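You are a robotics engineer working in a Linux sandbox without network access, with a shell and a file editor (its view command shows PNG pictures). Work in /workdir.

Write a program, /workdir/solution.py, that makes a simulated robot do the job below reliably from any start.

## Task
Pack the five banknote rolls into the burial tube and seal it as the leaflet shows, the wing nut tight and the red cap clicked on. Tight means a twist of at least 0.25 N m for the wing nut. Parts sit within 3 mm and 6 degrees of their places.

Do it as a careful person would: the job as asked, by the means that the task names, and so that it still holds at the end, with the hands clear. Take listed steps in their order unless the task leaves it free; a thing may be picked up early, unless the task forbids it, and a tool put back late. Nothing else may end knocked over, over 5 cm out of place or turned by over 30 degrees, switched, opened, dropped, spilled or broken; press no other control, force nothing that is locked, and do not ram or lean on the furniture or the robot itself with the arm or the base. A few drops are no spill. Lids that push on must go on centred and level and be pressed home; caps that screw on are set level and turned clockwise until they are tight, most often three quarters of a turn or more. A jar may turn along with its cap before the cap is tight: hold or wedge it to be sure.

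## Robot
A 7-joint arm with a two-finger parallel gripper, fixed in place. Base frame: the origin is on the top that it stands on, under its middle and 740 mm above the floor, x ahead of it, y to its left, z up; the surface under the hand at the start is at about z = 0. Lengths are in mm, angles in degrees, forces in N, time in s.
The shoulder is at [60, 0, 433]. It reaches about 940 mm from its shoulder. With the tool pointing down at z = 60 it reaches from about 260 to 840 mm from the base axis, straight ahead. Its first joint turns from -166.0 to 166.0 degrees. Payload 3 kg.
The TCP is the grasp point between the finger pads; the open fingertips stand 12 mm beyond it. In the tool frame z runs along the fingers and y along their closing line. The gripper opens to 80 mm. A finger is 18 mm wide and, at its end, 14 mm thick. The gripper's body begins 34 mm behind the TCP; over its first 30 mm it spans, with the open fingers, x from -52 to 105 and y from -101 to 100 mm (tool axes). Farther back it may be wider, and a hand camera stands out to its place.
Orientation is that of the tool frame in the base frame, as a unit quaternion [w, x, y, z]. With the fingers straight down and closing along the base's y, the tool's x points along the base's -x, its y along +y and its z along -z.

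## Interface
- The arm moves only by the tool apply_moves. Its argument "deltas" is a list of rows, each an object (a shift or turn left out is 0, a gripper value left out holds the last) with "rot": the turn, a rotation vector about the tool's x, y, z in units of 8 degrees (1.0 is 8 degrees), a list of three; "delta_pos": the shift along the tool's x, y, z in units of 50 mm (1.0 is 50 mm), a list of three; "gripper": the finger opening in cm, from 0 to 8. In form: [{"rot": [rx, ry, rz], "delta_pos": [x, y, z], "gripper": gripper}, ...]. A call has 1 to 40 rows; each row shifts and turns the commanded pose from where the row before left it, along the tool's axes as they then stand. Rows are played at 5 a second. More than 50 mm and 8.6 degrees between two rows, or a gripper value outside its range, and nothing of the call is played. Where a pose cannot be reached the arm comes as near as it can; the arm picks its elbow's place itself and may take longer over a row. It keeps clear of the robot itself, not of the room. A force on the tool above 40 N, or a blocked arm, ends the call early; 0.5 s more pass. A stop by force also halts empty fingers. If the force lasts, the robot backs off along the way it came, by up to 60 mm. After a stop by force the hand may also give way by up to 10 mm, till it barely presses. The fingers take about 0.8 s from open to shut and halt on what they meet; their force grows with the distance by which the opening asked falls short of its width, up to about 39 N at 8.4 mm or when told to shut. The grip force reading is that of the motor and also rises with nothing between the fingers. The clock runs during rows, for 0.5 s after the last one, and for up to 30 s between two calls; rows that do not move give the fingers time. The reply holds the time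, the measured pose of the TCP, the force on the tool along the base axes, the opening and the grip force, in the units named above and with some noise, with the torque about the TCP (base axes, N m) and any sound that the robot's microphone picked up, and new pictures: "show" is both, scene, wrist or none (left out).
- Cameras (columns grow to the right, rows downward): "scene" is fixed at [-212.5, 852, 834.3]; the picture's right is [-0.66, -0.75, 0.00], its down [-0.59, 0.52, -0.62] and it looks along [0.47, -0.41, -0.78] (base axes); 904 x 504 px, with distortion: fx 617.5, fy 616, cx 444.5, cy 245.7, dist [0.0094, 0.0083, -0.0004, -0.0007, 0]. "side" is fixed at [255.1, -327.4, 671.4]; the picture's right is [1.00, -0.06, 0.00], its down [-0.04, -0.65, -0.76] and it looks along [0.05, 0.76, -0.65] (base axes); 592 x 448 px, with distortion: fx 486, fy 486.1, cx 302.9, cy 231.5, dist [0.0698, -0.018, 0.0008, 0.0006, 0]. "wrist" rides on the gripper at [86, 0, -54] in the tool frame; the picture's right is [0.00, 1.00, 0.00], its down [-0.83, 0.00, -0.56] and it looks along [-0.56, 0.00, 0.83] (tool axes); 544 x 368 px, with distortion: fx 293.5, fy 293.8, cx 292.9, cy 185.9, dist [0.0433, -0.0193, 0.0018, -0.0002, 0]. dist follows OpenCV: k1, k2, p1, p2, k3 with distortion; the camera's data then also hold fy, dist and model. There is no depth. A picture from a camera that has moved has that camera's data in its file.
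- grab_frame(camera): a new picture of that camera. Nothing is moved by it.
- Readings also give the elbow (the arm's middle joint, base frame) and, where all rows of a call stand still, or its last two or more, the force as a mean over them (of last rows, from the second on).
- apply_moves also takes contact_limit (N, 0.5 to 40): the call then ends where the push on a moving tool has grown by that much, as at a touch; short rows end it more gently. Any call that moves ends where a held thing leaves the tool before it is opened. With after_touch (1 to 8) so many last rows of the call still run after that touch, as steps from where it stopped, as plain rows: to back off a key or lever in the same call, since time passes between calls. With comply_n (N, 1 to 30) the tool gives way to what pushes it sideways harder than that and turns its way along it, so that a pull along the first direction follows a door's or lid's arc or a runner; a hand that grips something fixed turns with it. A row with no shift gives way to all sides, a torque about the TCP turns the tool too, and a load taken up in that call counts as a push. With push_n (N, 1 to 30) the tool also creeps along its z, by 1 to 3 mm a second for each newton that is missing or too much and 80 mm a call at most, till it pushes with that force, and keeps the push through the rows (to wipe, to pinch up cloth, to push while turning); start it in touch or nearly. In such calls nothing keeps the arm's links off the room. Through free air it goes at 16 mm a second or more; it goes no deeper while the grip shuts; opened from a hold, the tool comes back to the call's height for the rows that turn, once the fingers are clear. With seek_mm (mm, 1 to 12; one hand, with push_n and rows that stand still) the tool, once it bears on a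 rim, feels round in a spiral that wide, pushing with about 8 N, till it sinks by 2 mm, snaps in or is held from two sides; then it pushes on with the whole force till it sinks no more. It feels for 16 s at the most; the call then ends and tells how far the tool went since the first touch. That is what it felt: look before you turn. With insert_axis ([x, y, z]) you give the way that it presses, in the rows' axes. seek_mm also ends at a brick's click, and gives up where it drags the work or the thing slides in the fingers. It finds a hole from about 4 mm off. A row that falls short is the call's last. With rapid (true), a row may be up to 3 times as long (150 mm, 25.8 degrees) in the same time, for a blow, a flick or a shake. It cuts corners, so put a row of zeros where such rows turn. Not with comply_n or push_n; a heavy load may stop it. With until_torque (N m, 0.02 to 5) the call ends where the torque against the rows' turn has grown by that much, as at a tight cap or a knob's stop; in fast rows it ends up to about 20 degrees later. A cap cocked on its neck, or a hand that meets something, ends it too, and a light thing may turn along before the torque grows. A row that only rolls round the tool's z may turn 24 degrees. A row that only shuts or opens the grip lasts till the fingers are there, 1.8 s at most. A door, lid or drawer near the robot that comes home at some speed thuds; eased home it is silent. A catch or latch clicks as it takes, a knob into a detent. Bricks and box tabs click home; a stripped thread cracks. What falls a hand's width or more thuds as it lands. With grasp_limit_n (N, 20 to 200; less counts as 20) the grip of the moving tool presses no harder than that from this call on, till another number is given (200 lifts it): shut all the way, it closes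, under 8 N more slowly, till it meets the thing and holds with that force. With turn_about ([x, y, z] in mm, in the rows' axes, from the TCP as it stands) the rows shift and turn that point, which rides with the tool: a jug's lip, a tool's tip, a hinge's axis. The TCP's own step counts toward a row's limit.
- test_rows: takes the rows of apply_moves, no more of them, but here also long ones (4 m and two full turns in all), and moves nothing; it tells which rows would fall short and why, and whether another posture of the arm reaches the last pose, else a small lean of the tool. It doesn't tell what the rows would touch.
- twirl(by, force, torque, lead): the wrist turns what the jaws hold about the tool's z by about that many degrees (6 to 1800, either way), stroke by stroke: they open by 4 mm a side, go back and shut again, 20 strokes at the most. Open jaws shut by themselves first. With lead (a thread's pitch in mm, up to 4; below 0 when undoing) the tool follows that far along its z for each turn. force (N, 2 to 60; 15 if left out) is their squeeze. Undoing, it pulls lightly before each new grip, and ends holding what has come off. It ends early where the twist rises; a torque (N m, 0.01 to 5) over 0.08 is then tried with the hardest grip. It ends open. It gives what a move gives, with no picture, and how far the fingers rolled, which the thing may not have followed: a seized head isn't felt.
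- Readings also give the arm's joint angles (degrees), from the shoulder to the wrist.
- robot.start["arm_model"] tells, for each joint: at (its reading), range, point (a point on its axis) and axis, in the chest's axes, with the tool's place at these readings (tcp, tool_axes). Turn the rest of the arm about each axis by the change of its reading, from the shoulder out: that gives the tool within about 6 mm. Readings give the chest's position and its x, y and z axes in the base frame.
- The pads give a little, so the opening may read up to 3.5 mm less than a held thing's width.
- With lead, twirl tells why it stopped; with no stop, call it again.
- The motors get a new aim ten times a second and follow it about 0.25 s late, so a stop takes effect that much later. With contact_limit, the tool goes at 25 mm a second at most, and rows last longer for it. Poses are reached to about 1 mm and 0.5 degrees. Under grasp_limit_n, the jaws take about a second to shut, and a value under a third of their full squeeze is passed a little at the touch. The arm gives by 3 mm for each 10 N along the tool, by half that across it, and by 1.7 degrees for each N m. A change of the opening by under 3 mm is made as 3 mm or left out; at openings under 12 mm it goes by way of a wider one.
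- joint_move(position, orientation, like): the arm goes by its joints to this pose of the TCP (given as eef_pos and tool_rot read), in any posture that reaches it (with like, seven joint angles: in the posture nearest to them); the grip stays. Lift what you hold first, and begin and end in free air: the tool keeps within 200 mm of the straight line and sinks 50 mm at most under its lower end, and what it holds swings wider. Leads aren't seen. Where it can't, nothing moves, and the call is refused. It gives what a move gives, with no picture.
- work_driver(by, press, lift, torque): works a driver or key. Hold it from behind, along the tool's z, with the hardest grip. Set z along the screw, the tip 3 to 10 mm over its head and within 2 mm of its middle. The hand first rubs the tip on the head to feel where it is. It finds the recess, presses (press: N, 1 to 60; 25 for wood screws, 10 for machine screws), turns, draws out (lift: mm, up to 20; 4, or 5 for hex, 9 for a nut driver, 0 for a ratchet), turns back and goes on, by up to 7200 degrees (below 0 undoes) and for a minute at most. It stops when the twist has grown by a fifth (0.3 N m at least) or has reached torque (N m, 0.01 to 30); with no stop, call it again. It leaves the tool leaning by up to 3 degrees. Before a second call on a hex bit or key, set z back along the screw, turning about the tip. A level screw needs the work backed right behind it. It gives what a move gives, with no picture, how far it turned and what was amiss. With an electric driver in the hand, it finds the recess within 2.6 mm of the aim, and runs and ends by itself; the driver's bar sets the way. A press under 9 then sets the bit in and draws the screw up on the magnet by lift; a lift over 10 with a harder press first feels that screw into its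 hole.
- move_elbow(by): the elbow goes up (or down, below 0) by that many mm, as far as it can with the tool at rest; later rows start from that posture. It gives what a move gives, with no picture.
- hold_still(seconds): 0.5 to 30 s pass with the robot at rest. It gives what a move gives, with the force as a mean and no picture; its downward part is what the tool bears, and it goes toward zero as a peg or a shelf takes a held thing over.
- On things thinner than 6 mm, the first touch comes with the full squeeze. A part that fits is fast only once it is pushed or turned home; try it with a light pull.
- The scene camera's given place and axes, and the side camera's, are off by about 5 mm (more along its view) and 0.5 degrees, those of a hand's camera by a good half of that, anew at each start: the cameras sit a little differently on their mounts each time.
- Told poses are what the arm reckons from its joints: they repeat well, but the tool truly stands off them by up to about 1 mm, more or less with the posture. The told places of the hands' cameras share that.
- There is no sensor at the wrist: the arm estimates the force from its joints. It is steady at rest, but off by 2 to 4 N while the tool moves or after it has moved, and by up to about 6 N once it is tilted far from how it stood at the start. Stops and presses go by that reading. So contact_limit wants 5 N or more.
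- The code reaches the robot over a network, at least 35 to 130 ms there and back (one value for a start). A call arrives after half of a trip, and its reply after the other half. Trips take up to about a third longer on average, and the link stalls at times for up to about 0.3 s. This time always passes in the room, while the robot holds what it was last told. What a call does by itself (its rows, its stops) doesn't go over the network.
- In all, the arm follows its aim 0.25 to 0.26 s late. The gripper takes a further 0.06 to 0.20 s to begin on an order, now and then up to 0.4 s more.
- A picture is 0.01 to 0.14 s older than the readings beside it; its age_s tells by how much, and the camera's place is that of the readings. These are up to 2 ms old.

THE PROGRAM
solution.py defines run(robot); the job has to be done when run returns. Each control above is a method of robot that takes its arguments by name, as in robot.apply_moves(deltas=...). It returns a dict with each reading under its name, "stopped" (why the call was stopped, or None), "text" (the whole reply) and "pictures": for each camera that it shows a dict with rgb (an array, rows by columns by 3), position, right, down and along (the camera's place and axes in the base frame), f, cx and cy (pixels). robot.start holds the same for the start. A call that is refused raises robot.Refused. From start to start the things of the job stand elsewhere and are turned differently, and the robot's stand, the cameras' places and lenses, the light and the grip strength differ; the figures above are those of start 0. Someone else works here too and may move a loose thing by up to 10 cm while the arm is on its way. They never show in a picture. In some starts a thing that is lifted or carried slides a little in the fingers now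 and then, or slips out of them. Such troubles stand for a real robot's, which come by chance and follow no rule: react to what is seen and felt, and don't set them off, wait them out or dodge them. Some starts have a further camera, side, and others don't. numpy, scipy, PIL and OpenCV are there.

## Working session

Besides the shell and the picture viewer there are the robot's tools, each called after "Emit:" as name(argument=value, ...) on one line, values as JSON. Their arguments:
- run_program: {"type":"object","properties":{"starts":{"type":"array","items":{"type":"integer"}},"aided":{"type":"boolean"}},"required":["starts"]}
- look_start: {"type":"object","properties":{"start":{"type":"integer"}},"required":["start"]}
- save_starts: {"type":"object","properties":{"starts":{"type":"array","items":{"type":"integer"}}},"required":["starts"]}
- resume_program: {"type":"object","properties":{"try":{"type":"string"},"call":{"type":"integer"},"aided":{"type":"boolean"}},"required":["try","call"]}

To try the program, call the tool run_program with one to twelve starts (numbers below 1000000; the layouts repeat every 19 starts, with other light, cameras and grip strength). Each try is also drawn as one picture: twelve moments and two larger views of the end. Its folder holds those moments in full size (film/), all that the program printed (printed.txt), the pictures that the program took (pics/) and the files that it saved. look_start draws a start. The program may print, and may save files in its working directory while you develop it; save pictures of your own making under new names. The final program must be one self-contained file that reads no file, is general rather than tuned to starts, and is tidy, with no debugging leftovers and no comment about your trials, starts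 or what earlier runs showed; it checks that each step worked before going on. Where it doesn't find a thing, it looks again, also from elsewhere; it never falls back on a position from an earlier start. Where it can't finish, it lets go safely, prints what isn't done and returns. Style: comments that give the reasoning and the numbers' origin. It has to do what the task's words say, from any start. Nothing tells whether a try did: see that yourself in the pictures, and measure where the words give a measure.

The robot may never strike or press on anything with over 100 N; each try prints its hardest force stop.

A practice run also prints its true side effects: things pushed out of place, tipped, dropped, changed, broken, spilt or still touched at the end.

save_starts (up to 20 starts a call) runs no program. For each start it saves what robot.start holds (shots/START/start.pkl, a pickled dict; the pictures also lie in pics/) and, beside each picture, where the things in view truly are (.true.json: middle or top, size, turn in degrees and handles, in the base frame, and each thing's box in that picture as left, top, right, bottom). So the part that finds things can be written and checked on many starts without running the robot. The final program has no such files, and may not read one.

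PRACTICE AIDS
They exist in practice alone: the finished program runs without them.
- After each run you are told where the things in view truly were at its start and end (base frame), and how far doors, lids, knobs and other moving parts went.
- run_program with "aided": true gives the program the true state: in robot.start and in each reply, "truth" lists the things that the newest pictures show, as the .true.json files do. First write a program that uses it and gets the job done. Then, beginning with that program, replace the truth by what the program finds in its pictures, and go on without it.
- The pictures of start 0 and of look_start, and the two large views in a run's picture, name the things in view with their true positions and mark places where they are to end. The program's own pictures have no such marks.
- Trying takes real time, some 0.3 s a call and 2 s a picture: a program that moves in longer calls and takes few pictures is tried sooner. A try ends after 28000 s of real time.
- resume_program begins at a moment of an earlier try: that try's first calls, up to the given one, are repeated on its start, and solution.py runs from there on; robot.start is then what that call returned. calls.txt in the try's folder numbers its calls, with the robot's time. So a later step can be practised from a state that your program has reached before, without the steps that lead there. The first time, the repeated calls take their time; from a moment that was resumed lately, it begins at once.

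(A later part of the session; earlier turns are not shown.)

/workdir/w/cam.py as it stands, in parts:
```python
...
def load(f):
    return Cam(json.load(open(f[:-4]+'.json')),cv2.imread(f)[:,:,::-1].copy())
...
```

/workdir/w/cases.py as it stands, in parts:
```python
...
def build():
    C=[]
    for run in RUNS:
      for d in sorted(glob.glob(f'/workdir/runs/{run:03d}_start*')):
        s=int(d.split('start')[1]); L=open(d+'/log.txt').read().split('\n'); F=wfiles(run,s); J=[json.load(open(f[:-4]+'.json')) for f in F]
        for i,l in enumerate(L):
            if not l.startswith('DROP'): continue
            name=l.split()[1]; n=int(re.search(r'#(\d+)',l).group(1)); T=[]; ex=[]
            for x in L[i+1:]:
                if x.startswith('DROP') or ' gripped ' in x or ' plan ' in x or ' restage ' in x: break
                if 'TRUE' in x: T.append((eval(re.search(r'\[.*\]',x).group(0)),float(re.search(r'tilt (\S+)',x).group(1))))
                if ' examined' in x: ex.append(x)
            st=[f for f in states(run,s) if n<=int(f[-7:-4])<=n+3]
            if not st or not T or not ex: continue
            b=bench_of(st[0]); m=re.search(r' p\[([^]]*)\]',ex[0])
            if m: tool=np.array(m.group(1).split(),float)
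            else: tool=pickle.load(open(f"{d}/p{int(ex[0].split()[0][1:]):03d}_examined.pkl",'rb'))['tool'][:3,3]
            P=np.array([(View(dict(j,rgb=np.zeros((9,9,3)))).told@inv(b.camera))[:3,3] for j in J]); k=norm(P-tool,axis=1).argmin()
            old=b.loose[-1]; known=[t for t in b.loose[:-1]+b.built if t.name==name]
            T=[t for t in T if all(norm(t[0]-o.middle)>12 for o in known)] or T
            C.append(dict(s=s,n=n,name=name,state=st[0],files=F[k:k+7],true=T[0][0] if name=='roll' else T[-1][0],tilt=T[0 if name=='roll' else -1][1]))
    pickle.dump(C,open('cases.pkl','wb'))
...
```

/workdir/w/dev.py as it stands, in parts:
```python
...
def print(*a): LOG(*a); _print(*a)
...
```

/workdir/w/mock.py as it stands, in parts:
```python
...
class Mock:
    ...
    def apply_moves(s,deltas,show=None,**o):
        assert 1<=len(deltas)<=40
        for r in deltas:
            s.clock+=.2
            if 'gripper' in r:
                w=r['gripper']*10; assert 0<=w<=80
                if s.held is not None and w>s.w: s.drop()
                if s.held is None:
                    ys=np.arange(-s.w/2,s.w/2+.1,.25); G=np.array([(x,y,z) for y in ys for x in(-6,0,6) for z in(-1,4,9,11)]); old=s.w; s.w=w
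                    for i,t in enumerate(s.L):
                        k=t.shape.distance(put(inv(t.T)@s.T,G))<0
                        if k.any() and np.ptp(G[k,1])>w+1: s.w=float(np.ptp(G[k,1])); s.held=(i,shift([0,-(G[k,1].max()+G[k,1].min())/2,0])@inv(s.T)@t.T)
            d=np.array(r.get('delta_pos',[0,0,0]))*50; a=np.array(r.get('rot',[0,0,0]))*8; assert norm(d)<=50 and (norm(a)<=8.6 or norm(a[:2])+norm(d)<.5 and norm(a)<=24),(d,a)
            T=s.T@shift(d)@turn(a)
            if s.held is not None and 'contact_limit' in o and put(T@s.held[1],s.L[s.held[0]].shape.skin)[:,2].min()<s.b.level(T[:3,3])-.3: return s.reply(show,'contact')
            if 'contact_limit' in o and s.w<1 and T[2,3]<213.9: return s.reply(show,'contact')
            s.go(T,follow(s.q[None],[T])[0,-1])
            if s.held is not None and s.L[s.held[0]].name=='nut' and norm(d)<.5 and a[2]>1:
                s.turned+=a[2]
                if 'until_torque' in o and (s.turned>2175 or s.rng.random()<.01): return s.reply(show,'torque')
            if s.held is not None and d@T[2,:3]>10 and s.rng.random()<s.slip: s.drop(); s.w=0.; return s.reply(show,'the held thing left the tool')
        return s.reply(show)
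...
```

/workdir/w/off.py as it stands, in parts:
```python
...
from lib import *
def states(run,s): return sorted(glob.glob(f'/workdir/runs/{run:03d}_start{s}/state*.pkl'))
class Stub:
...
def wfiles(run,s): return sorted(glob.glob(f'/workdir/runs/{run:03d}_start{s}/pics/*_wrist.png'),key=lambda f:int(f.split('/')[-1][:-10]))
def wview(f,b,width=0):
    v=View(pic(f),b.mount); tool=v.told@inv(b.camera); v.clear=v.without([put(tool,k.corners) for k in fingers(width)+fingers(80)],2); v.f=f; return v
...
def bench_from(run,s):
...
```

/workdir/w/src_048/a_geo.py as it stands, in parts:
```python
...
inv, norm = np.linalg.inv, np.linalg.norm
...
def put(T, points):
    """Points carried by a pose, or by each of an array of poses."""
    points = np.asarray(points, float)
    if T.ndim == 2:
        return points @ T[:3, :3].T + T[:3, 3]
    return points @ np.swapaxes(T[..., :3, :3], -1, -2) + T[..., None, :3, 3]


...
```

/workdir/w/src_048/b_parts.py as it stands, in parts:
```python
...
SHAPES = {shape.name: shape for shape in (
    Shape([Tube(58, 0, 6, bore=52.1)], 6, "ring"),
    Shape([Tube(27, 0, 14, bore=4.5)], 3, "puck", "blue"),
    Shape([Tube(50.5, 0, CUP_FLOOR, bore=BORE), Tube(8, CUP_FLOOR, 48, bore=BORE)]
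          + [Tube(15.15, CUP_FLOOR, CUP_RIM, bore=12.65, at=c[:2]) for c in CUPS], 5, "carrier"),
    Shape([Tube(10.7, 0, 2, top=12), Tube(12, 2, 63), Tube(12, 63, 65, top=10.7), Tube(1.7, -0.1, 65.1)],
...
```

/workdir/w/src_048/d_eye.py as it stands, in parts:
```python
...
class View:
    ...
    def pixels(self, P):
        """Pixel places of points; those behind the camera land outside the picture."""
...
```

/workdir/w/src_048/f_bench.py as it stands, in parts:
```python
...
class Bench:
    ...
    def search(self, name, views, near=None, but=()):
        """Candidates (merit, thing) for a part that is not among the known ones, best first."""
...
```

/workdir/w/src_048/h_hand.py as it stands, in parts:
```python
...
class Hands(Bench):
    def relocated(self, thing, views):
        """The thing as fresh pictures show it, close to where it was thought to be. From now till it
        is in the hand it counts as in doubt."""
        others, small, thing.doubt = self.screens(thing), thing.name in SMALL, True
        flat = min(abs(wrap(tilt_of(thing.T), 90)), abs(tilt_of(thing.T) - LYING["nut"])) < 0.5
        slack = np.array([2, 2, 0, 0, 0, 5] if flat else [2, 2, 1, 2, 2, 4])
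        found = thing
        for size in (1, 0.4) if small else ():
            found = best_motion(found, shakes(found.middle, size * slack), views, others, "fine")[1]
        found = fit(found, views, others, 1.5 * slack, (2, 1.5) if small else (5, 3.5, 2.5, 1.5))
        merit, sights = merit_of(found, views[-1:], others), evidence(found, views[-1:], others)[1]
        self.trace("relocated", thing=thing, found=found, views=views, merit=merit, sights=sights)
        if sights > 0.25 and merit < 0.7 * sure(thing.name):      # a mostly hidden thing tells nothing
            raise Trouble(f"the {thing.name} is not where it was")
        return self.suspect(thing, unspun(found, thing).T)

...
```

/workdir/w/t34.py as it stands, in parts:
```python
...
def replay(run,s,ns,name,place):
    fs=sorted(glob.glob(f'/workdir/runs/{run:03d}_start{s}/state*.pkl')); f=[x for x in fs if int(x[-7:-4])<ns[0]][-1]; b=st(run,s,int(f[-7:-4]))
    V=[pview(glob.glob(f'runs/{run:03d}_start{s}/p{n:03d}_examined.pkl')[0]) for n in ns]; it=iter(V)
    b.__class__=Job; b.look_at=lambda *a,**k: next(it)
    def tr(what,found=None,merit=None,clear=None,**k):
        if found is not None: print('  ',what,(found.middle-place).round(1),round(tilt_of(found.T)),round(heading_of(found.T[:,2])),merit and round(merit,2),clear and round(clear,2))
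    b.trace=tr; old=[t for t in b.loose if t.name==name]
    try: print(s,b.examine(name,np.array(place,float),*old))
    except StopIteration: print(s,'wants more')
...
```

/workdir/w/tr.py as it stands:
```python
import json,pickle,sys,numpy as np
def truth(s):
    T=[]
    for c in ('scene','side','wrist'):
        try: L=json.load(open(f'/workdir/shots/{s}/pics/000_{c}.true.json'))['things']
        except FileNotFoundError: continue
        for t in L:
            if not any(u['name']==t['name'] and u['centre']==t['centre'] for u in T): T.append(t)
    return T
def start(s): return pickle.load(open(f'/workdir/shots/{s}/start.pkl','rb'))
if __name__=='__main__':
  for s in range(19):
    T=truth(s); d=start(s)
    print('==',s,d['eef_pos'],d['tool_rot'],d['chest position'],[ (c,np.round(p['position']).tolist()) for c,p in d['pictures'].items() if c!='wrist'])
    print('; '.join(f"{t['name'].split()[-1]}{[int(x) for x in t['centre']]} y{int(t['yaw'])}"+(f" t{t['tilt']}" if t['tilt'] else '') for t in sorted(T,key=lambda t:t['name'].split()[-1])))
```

View /workdir/runs/051_start164/film.png

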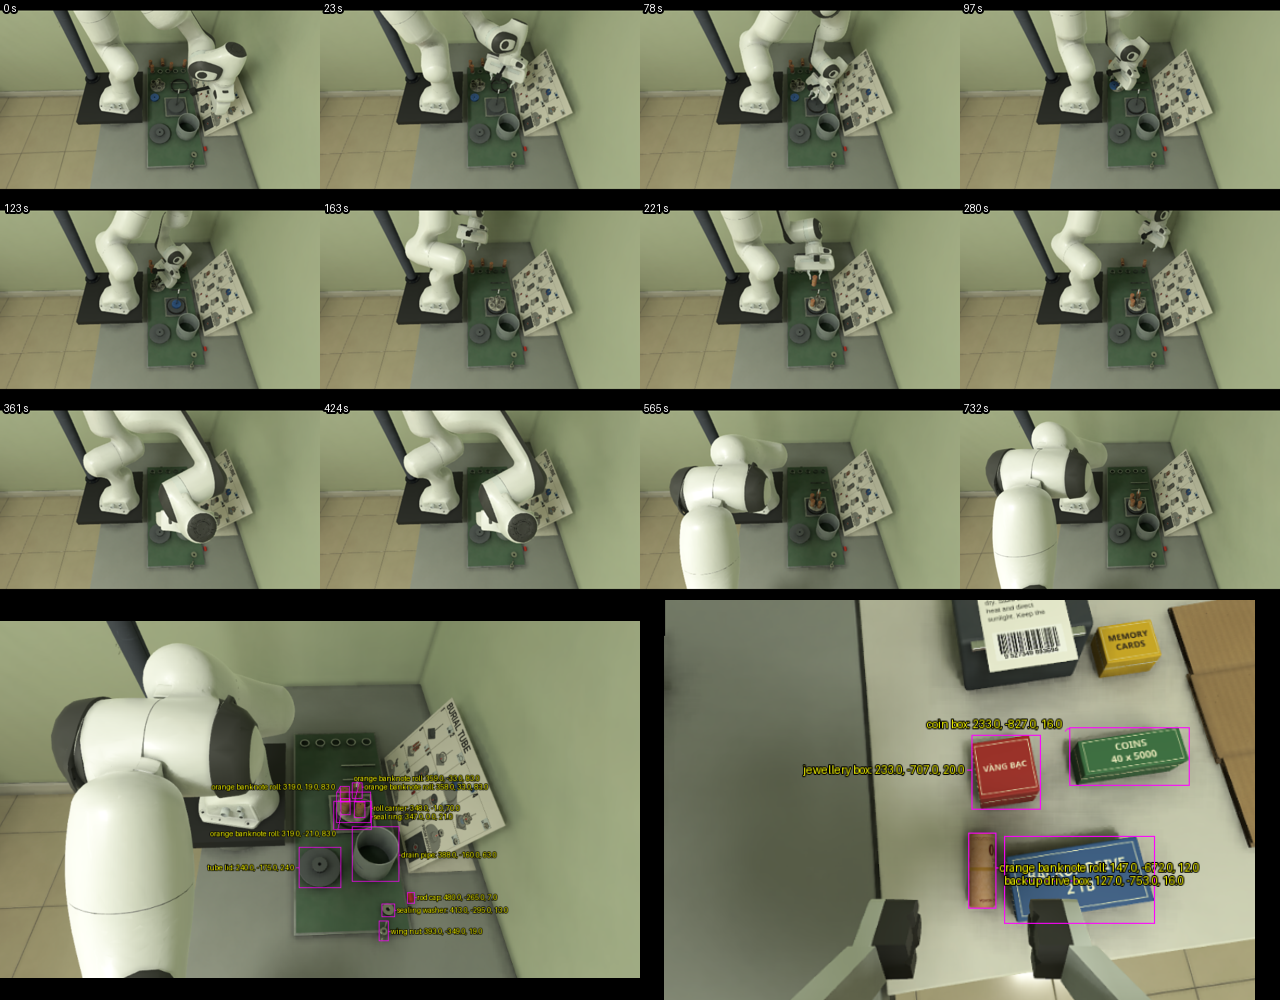

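View /workdir/runs/051_start169/film.png

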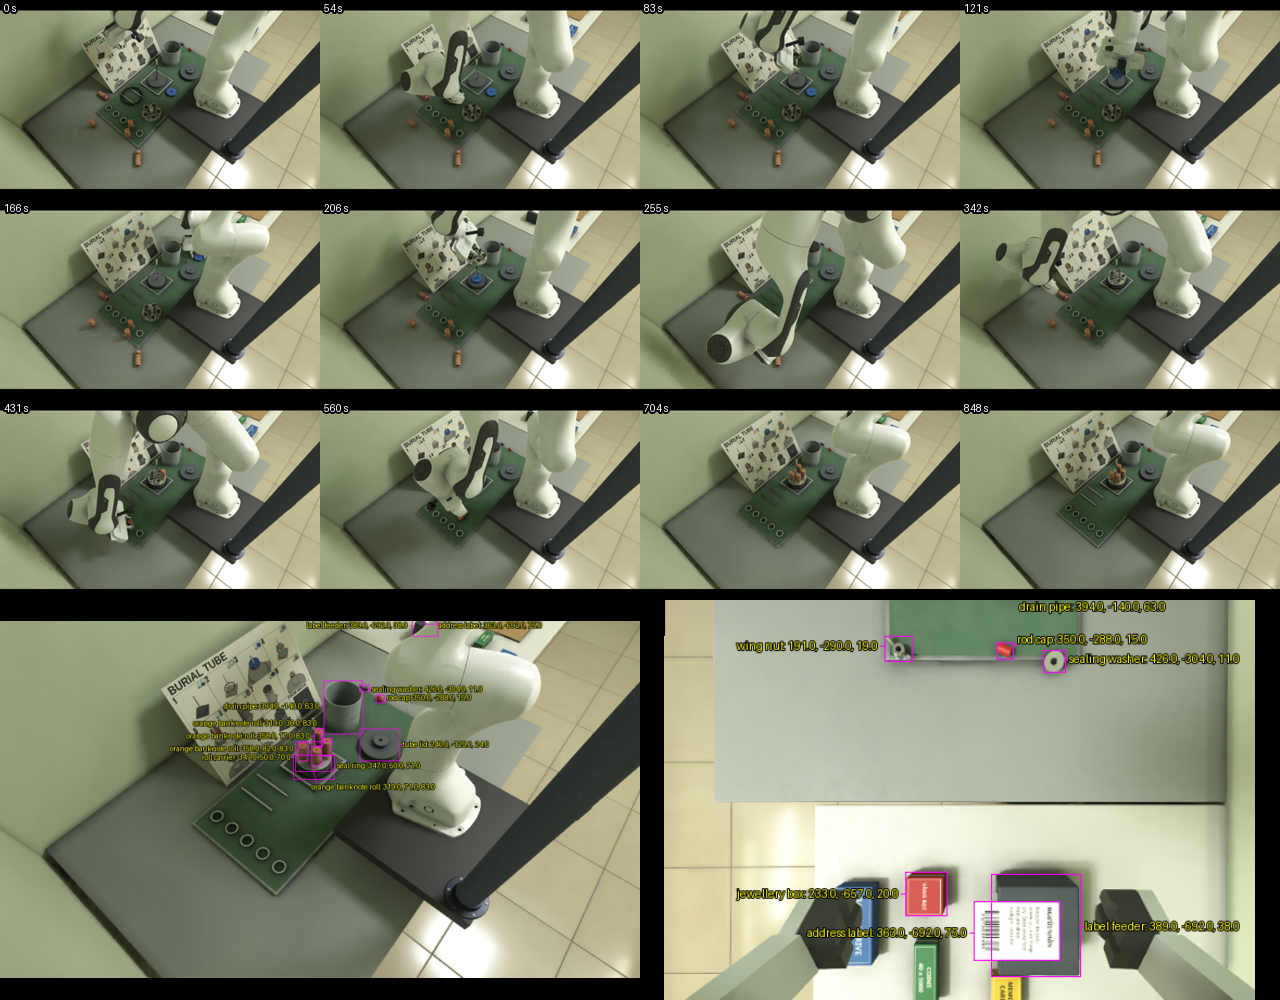

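View /workdir/runs/051_start173/film.png

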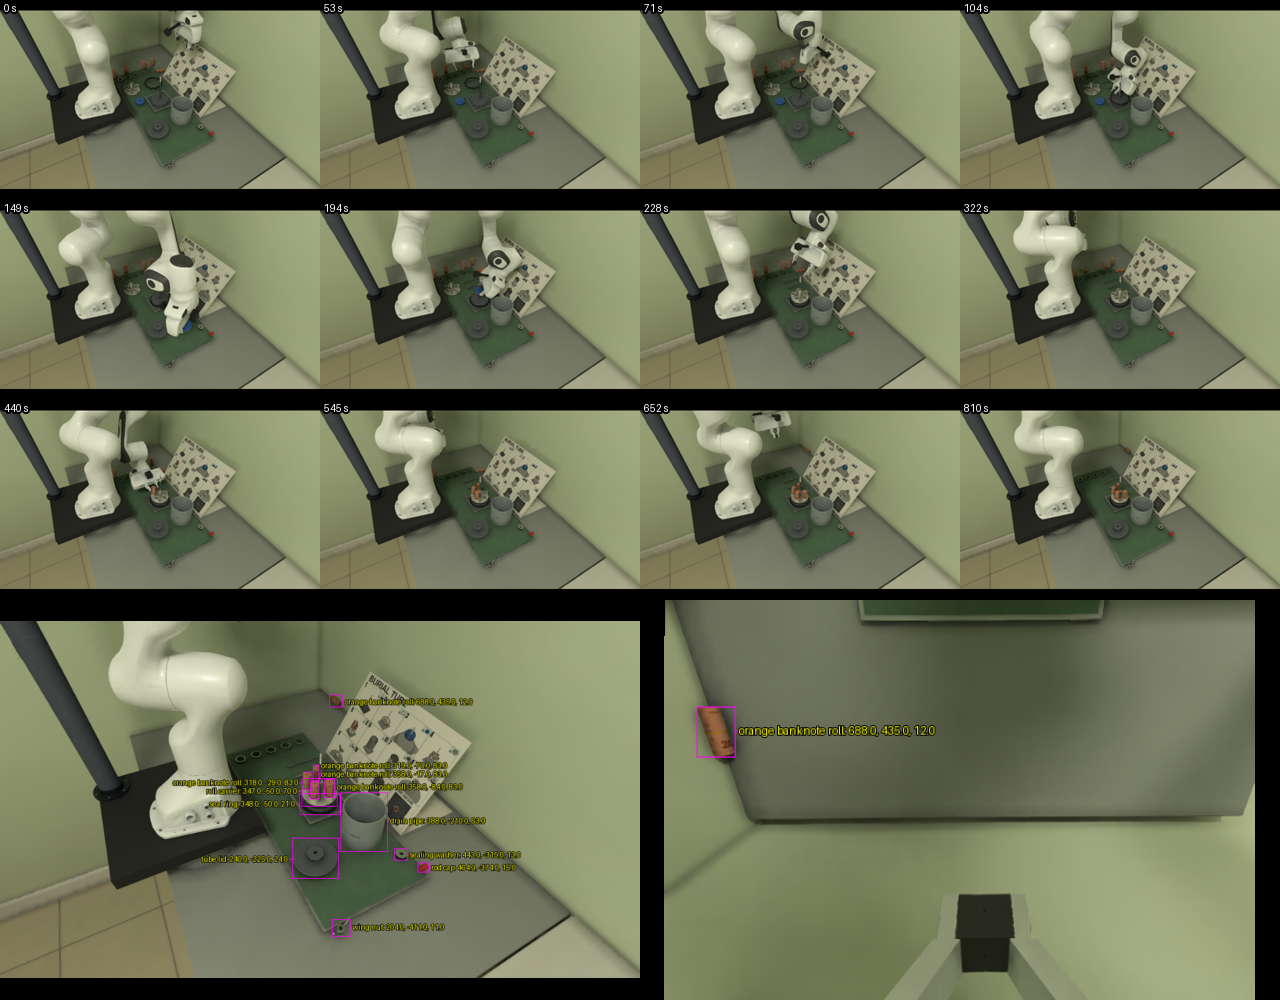

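```bash
cd /workdir/w && cat lib.py mos.py | head -60; python3 - <<'E'
from off import *
for s in (164,):
    F=wfiles(51,s)
    for f in F[30:]:
        d=json.load(open(f[:-4]+'.json')); p=np.array(d['position']); a=np.array(d['along'])
        print(f.split('/')[-1][:3], p.round(), (p-a*p[2]/a[2]).round()[:2], end=' | ')
print(d.keys())
E
ls ../runs/051_start164/pics | sed 's/[0-9]*_//' | sort | uniq -c; ls ../runs/051_start164/film
```

```text
import glob,sys,os,json,pickle,time
sys.path.insert(0,'/workdir/w')
for _f in sorted(glob.glob('/workdir/src/[a-y]_*.py')): exec(compile(open(_f).read(),_f,'exec'))
np.set_printoptions(precision=2,suppress=True,linewidth=200)
from mos import mos
def pic(f):
    d=json.load(open(f[:-4]+'.json')); d['rgb']=cv2.imread(f)[:,:,::-1].copy(); return d
def rundir(n): return glob.glob(f'/workdir/runs/{n:03d}_*')[0]
def wpic(run,n,cam='wrist'): return pic(f'{rundir(run)}/pics/{n:03d}_{cam}.png')
def draw(view,things,others=(),zoom=None,size=440,label='',sc=1.5,mask=False):
    im=(255*(view.rgb[:,:,::-1]/255.)**.75).astype(np.uint8)
    if mask: im[view.clear==0]//=2
    uvs=[view.pixels(view.outline(t,[o for o in list(others)+list(things) if o is not t])[0]) for t in things]
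    if zoom is not None:
        u=view.pixels(put(zoom.T,zoom.shape.skin)).clip(0,view.size); m=(u.min(0)+u.max(0))/2; s=size/2/((u.max(0)-u.min(0)).max()/2+10); W=(size,size); o=size/2-s*m
    else: s=sc; o=np.zeros(2); W=tuple((view.size*s).astype(int))
    im=cv2.warpAffine(im,np.array([[s,0,o[0]],[0,s,o[1]]]),W,flags=cv2.INTER_CUBIC)
    for k,uv in enumerate(uvs):
        for u in uv*s+o: cv2.circle(im,(int(u[0]*16),int(u[1]*16)),12,[(0,0,255),(0,255,255),(255,0,255),(255,255,0)][k%4],-1,cv2.LINE_AA,4)
    cv2.putText(im,label,(3,14),0,.5,(0,255,255),1); return im
def load_log(run,s):
    d=pickle.load(open(f'/workdir/runs/{run:03d}_start{s}/log.pkl','rb'))
    for e in d['log']:
        v=View(e['pic']); v.tag=e['tag']
        v.clear=v.without([put(e['tool'],block.corners) for block in fingers(e['width'])],2)
        e['view']=v
    return d
import tr
NM={'ring':'ring','puck':'puck','carrier':'carrier','roll':'roll','pipe':'pipe','lid':'lid','washer':'washer','nut':'nut','cap':'cap'}
def true_of(d,name): return [t for t in d['truth'] if t['name'].split()[-1]==name]
def err(d,th):
    T=true_of(d,th.shape.name)
    if not T: return '?'
    t=min(T,key=lambda t:norm(t['centre']-th.middle)); return f"d{(th.middle-t['centre']).round(1)} tilt {tilt_of(th.T):.0f}/{t['tilt']} yaw {heading_of(th.T[:,0]):.0f},{heading_of(th.T[:,2]):.0f}/{t['yaw']:.0f}"
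def setup(run,s):
    d=load_log(run,s); V=[e['view'] for e in d['log']]; n=sum(v.tag=='survey' for v in V); k=n+sum(v.tag=='foot' for v in V)
    B=rough_board(V[:n]); r=np.arange(-21,22,3)
    B1=best_motion(Thing(BOARD,B),slides(B,r,r,np.arange(-3,3.1,.75)),V[:n],[])[1].T
    m,P,miss=calibrate(V[:k],B1,[STAND])
    for v in V: v.T=v.told@m
    return d,V,k,P
def pview(f):
    d=pickle.load(open(f,'rb')); t=d['told']
    v=View(dict(right=t[:3,0],down=t[:3,1],along=t[:3,2],position=t[:3,3],f=d['focal'][0],fy=d['focal'][1],cx=d['centre'][0],cy=d['centre'][1],dist=d['dist'],rgb=d['rgb'])); v.T=d['T']; v.clear=d['clear']; v.d=d
    return v
def mkview(d):
    t=d['told']; v=View(dict(right=t[:3,0],down=t[:3,1],along=t[:3,2],position=t[:3,3],f=d['focal'][0],fy=d['focal'][1],cx=d['centre'][0],cy=d['centre'][1],dist=d['dist'],rgb=d['rgb'])); v.T=d['T']; v.clear=d['clear']; v.d=d; v.tag=d.get('tag'); return v
def sets():
    for s,T,V,k,P in pickle.load(open('/workdir/w/sets.pkl','rb')):
        class R: start=tr.start(s)
        b=Bench(R); b.lay_out(P); yield s,dict(truth=T),[mkview(v) for v in V],k,b
import cv2,sys,glob,numpy as np
def mos(files,out,cols=3,sc=1.0,crop=None,gain=True):
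    ims=[]
    for f in files:
        im=cv2.imread(f) if isinstance(f,str) else f
        if crop: im=im[crop[1]:crop[3],crop[0]:crop[2]]
        im=cv2.resize(im,None,fx=sc,fy=sc,interpolation=cv2.INTER_CUBIC)
        if gain: im=(255*(im/255.)**.7).astype(np.uint8)
        if isinstance(f,str): cv2.putText(im,f.split('/')[-1][:-4],(3,14),0,.5,(0,255,255),1)
115 [316.  -4. 205.] [311.  32.] | 118 [316.  -3. 361.] [306.  57.] | 121 [221. 292. 290.] [ 79. 343.] | 123 [222. 292. 223.] [112. 332.] | 130 [319.  33. 362.] [ 318. -156.] | 132 [320.  35. 229.] [317. -89.] | 136 [321.  37. 206.] [316. -80.] | 140 [320.  37. 361.] [ 311. -169.] | 143 [309. 278. 281.] [342. 317.] | 145 [309. 278. 213.] [334. 308.] | 151 [309.  15. 353.] [368.  38.] | 154 [308.  13. 221.] [347.  29.] | 158 [308.  13. 196.] [342.  27.] | 161 [309.  14. 352.] [370.  39.] | 164 [400. 309. 280.] [438. 341.] | 166 [400. 308. 214.] [429. 333.] | 172 [310. -16. 353.] [369. -38.] | 175 [309. -18. 220.] [348. -28.] | 179 [309. -18. 196.] [344. -26.] | 182 [308. -17. 353.] [371. -33.] | 185 [287. 516. 161.] [286. 211.] | 187 [287. 516.  86.] [286. 353.] | 198 [ 234. -250.  268.] [ 287. -344.] | 202 [ 251. -281.  253.] [ 272. -316.] | 204 [ 318. -379.  420.] [ 317. -380.] | 207 [ 318. -189.  420.] [ 320. -189.] | 209 [317.   2. 420.] [319.  -0.] | 211 [319. 188. 420.] [317. 191.] | 213 [319. 208. 383.] [319. 381.] | 215 [247. 379. 420.] [249. 380.] | 217 [246. 189. 420.] [249. 189.] | 219 [246.  -1. 420.] [248.   1.] | 222 [ 246. -190.  420.] [ 249. -191.] | 224 [ 246. -380.  420.] [ 249. -381.] | 226 [ 380. -380.  410.] [ 468. -380.] | 228 [ 379. -190.  410.] [ 468. -190.] | 230 [379.  -0. 411.] [469.  -0.] | 232 [379. 190. 410.] [468. 190.] | 234 [380. 380. 410.] [468. 379.] | 235 [380. 380. 410.] [468. 379.]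 | 238 [383. 130. 260.] [383. -60.] | 240 [447.  64. 283.] [357. -27.] | 243 [366.  30. 295.] [389. -11.] | 246 [ 318. -569.  420.] [ 318. -570.] | 248 [ 318. -379.  420.] [ 318. -379.] | 251 [ 318. -189.  420.] [ 318. -189.] | 253 [318.   1. 420.] [320.   0.] | 255 [318. 188. 420.] [320. 190.] | 257 [318. 207. 384.] [320. 380.] | 259 [318. 398. 383.] [319. 571.] | 265 [ 147. -707.  235.] [ 146. -669.] | 267 [ 117. -782.  204.] [ 150. -658.] | 271 [ 142. -676.  251.] [ 200. -673.] | 273 [ 142. -678.  177.] [ 183. -676.] | 279 [ 181. -672.  236.] [ 144. -672.] | 282 [ 176. -562.  205.] [ 143. -686.] | 286 [ 136. -671.  252.] [ 198. -680.] | 288 [ 136. -672.  176.] [ 179. -677.] | 294 [ 181. -673.  236.] [ 143. -673.] | 296 [ 176. -562.  206.] [ 143. -687.] | 300 [ 137. -671.  251.] [ 198. -680.] | 302 [ 137. -672.  176.] [ 179. -678.] | 308 [ 180. -672.  235.] [ 143. -672.] | 310 [ 176. -561.  204.] [ 143. -685.] | 314 [ 137. -671.  251.] [ 197. -680.] | 316 [ 137. -671.  176.] [ 179. -677.] | 322 [ 181. -672.  235.] [ 143. -672.] | 324 [ 176. -561.  204.] [ 142. -686.] | 328 [ 136. -672.  250.] [ 196. -680.] | 330 [ 137. -671.  175.] [ 179. -677.] | dict_keys(['position', 'right', 'down', 'along', 'f', 'cx', 'cy', 'fy', 'dist', 'model', 'age_s'])
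      1 scene.json
      1 scene.png
      1 side.json
      1 side.png
    100 wrist.json
    100 wrist.png
00_0s.png
01_23s.png
02_78s.png
03_97s.png
04_123s.png
05_163s.png
06_221s.png
07_280s.png
08_361s.png
09_424s.png
10_565s.png
11_732s.png
```

```bash
cd /workdir/w && python3 - <<'E'
from off import *
P='/workdir/runs/051_start164/pics/%03d_wrist.png'
mos([P%n for n in (185,187,198,202,204,246)],'m.png',3,.8)
for s in (169,173):
    F=wfiles(51,s); print(s)
    for f in F[22:]:
        d=json.load(open(f[:-4]+'.json')); p=np.array(d['position']); a=np.array(d['along'])
        print(f.split('/')[-1][:3], *p.round().astype(int), end=' | ')
    print()
E
sed -n 165,200p ../runs/051_start164/calls.txt | tr '\n' ';'
```

```text
169
100 220 212 278 | 102 220 212 212 | 110 328 41 357 | 112 327 41 346 | 119 326 41 358 | 121 126 402 235 | 123 55 354 205 | 126 503 274 235 | 129 483 419 204 | 133 144 427 248 | 135 143 427 173 | 146 263 310 253 | 148 148 345 222 | 151 380 457 245 | 153 416 343 214 | 156 233 353 252 | 158 131 416 223 | 161 504 274 235 | 164 480 419 205 | 167 131 401 236 | 169 235 369 289 | 171 235 369 222 | 179 315 48 361 | 181 315 47 228 | 185 315 46 205 | 188 315 46 361 | 191 252 330 289 | 193 252 330 222 | 200 318 53 313 | 202 318 52 228 | 206 317 50 204 | 208 316 48 204 | 211 315 47 312 | 214 382 417 281 | 216 382 417 206 | 222 308 36 353 | 224 308 36 220 | 228 307 37 196 | 230 309 37 196 | 234 309 37 352 | 237 514 244 240 | 239 514 245 165 | 246 356 260 178 | 253 231 230 235 | 256 378 261 205 | 260 264 384 160 | 262 264 382 94 | 270 368 94 350 | 272 363 91 229 | 276 366 90 206 | 280 366 91 350 | 282 318 448 383 | 284 318 341 410 | 286 318 238 420 | 288 318 48 420 | 290 317 -138 420 | 292 317 -328 420 | 294 317 -518 420 | 299 318 -518 419 | 301 317 -328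 420 | 303 317 -138 420 | 305 316 52 420 | 307 318 238 420 | 309 318 340 411 | 311 319 447 383 | 316 318 447 383 | 318 319 341 411 | 320 318 238 420 | 322 318 48 420 | 324 317 -138 420 | 326 317 -328 420 | 328 318 -518 420 | 333 318 -518 420 | 335 318 -329 420 | 337 317 -138 420 | 339 316 52 420 | 341 318 238 420 | 343 318 341 410 | 345 318 447 383 | 350 318 448 383 | 352 319 341 410 | 354 318 238 420 | 356 318 48 420 | 358 318 -138 420 | 360 317 -328 420 | 362 317 -518 420 | 366 317 -518 420 | 368 317 -328 420 | 371 317 -138 420 | 373 316 52 420 | 375 318 238 420 | 377 318 341 411 | 379 318 448 383 | 383 318 448 384 | 385 319 340 410 | 387 318 238 420 | 389 318 48 420 | 391 318 -138 420 | 393 317 -328 420 | 395 317 -518 420 | 
173
092 274 -335 181 | 100 321 -39 326 | 102 323 -41 315 | 108 323 -41 327 | 111 219 116 278 | 113 219 116 212 | 121 327 -55 358 | 123 328 -55 346 | 129 326 -56 358 | 133 492 183 236 | 136 500 331 205 | 140 277 310 290 | 142 276 311 223 | 151 378 264 253 | 153 321 369 223 | 156 456 334 245 | 158 400 228 214 | 161 167 259 252 | 163 85 347 222 | 166 492 182 235 | 169 500 331 205 | 172 236 290 253 | 174 155 346 204 | 177 270 303 226 | 179 269 302 151 | 187 317 49 193 | 189 316 49 66 | 194 317 51 42 | 197 317 51 195 | 200 518 -28 178 | 204 390 274 289 | 206 389 274 222 | 213 319 -51 361 | 215 318 -54 230 | 219 318 -55 205 | 222 319 -56 205 | 225 319 -57 361 | 227 437 284 281 | 229 436 284 206 | 236 310 -33 353 | 238 309 -33 219 | 242 310 -33 196 | 244 308 -33 196 | 247 308 -33 352 | 249 161 243 280 | 252 161 243 214 | 259 309 -65 353 | 261 308 -65 219 | 265 309 -65 196 | 268 308 -65 352 | 272 566 216 206 | 274 566 215 131 | 282 567 256 221 | 284 319 522 420 | 286 318 240 410 | 288 319 138 420 | 290 318 -53 420 | 292 318 -238 419 | 295 318 -428 419 | 297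 318 -531 410 | 301 318 -531 411 | 303 318 -428 420 | 305 318 -238 420 | 307 318 -48 420 | 309 318 138 420 | 312 318 241 410 | 314 318 348 383 | 318 318 348 383 | 320 319 241 410 | 322 318 138 419 | 324 318 -52 420 | 326 318 -238 419 | 329 318 -428 420 | 331 318 -530 410 | 335 318 -531 410 | 337 318 -428 420 | 339 319 -238 420 | 341 319 -48 420 | 343 318 138 420 | 345 318 241 411 | 347 318 348 383 | 352 318 348 383 | 354 319 240 410 | 356 319 138 420 | 358 317 -52 420 | 360 318 -239 420 | 362 318 -428 420 | 364 318 -530 410 | 368 318 -530 410 | 370 318 -428 420 | 373 318 -237 420 | 375 318 -48 420 | 377 318 138 420 | 379 318 241 410 | 381 318 347 383 | 
165 343.9 s apply_moves;166 345.1 s apply_moves;167 350.9 s joint_move;168 352.3 s apply_moves;169 353.3 s apply_moves;170 354.6 s apply_moves;171 355.8 s joint_move;172 356.6 s apply_moves;173 358.4 s joint_move;174 359.1 s apply_moves;175 360.9 s joint_move;176 361.7 s apply_moves;177 363.4 s joint_move;178 364.1 s apply_moves;179 367.0 s joint_move;180 367.8 s apply_moves;181 369.2 s joint_move;182 370.0 s apply_moves;183 372.7 s joint_move;184 373.5 s apply_moves;185 375.1 s joint_move;186 375.9 s apply_moves;187 377.6 s joint_move;188 378.4 s apply_moves;189 380.1 s joint_move;190 380.9 s apply_moves;191 382.6 s joint_move;192 383.4 s apply_moves;193 385.8 s joint_move;194 387.3 s apply_moves;195 388.9 s joint_move;196 389.7 s apply_moves;197 391.5 s joint_move;198 392.3 s apply_moves;199 393.9 s joint_move;200 394.8 s apply_moves;
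```

View /workdir/w/m.png

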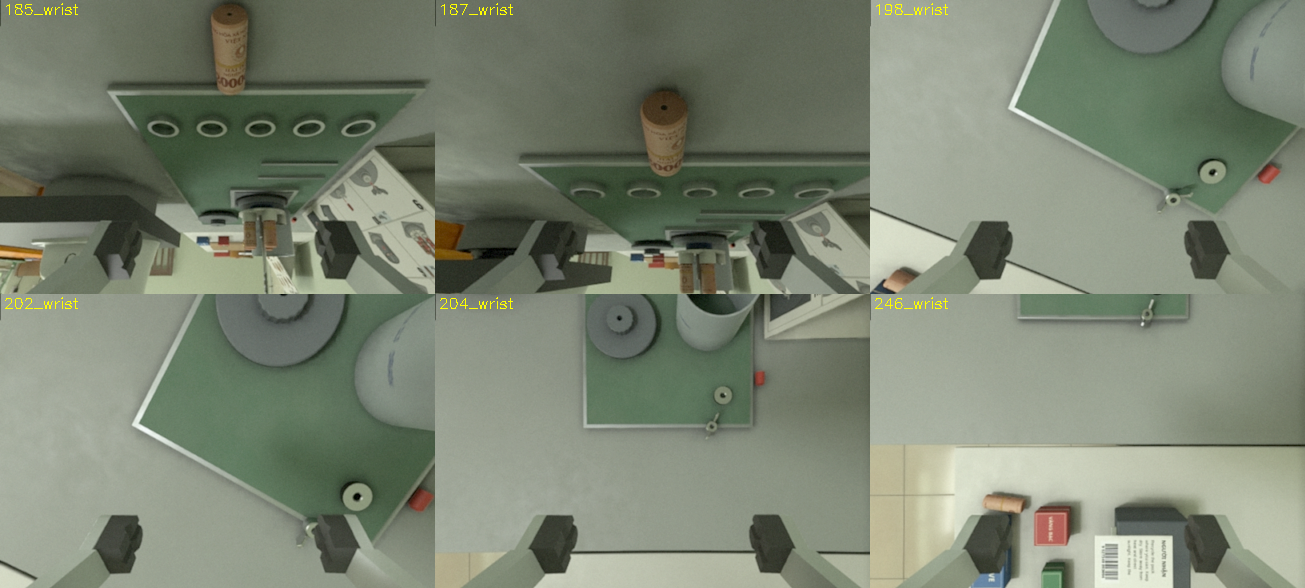

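```bash
cd /workdir/w && python3 - <<'E'
from off import *
for f in sorted(glob.glob('../runs/*/log.txt')):
    L=open(f).read().split('\n')
    for i,l in enumerate(L):
        nat='STOP' in l and 'held thing left' in l; har=l.startswith('DROP')
        if not(nat or har): continue
        if nat and any(x.startswith('DROP') for x in L[i:i+4]): continue
        prev=[x for x in L[:i] if ' relocated ' in x]; g=[x for x in L[:i] if ' gripped ' in x]
        if not prev or not g: continue
        name=prev[-1].split()[3]
        if name not in('roll','cap'): continue
        p0=np.array(re.search(r'p\[([^]]*)\]',g[-1])[1].split(),float)
        if har: p0=np.array(re.search(r'at \[([^]]*)\]',l)[1].split(),float)
        ex=[]
        for x in L[i:]:
            if ' gripped ' in x or x.startswith('=='): break
            if f' examined {name}' in x:
                n=int(x.split()[0][1:]); pk=f[:-7]+f'p{n:03d}_examined.pkl'
                if os.path.exists(pk): ex.append(put(pickle.load(open(pk,'rb'))['found'],SHAPES[name].middle))
        old=[]
        for st in sorted(glob.glob(f[:-7]+'state*.pkl'))[:1]:
            old=[put(x[1],SHAPES[name].middle) for x in pickle.load(open(st,'rb'))['loose'] if x[0]==name]
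        new=[e for e in ex if all(norm(e-o)>12 for o in old)]
        kind=('JM' if 'joint_move' in l else 'rows') if nat else 'H-'+l.split()[3]
        print(f[8:-8],name,kind, int(norm((new[-1]-p0)[:2])) if new else '?',end=' | ')
E
```

```text
017_start24 roll JM 155 | 017_start30 roll JM 56 | 019_start58 roll JM 99 | 019_start58 cap JM 154 | 019_start68 roll JM 116 | 019_start75 roll rows 28 | 020_start77 roll rows 43 | 020_start80 roll rows 193 | 020_start80 roll rows 118 | 020_start83 roll rows 71 | 023_start100 roll JM 45 | 023_start111 roll JM 185 | 023_start96 roll rows 13 | 034_start202 roll rows ? | 034_start204 roll H-travel ? | 034_start204 roll H-lift ? | 034_start204 roll H-travel ? | 034_start204 roll H-travel ? | 034_start204 roll JM ? | 034_start204 roll JM ? | 034_start205 roll H-lift ? | 034_start205 roll H-travel ? | 034_start206 roll H-travel ? | 034_start206 roll H-travel 206 | 034_start207 roll JM ? | 034_start209 roll H-lift ? | 034_start209 roll H-travel ? | 034_start209 roll H-lift ? | 034_start209 roll H-travel 156 | 042_start214 roll H-travel ? | 042_start214 roll H-travel ? | 042_start214 roll H-travel ? | 042_start214 roll H-lift ? | 042_start214 roll rows ? | 042_start214 roll rows 588 | 042_start215 roll H-lift ? | 042_start215 roll H-travel ? | 042_start215 roll H-travel ? | 042_start215 roll H-travel ? | 042_start217 roll JM ? | 042_start217 roll rows ? | 042_start219 cap H-travel ? | 042_start219 cap H-lift ? | 045_start214 roll rows 11 | 045_start214 roll rows 10 | 
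```

```bash
cd /workdir/w && python3 - <<'E'
from off import *
ims=[]
for s,ns in ((173,(314,284,282)),(169,(282,246,239))):
    b=bench_from(51,s); pickle.dump((b.mount,b.board.T,b.leaflet.T),open(f'b{s}.pkl','wb'))
    for n in ns:
        v=wview(f'/workdir/runs/051_start{s}/pics/{n:03d}_wrist.png',b); im=(255*(v.rgb[:,:,::-1]/255.)**.7).astype(np.uint8).copy()
        for (a,c),col in ((((382,-600,0),(382,650,0)),(0,0,255)),(((-400,650,0),(382,650,0)),(0,0,255)),(((382,650,0),(382,650,400)),(0,0,255)),(((-400,630,0),(382,630,0)),(255,0,0))):
            P=put(b.board.T,np.linspace(a,c,50)); ok=(P-v.eye)@v.T[:3,2]>.6*norm(P-v.eye,axis=1)
            for u in v.pixels(P[ok]): cv2.circle(im,tuple(int(x) for x in u),1,col,-1)
        cv2.putText(im,f'{s} {n}',(3,14),0,.5,(0,255,255),1); ims.append(im)
mos(ims,'m.png',3,.85,gain=False)
E
```

```text
(no output)
```

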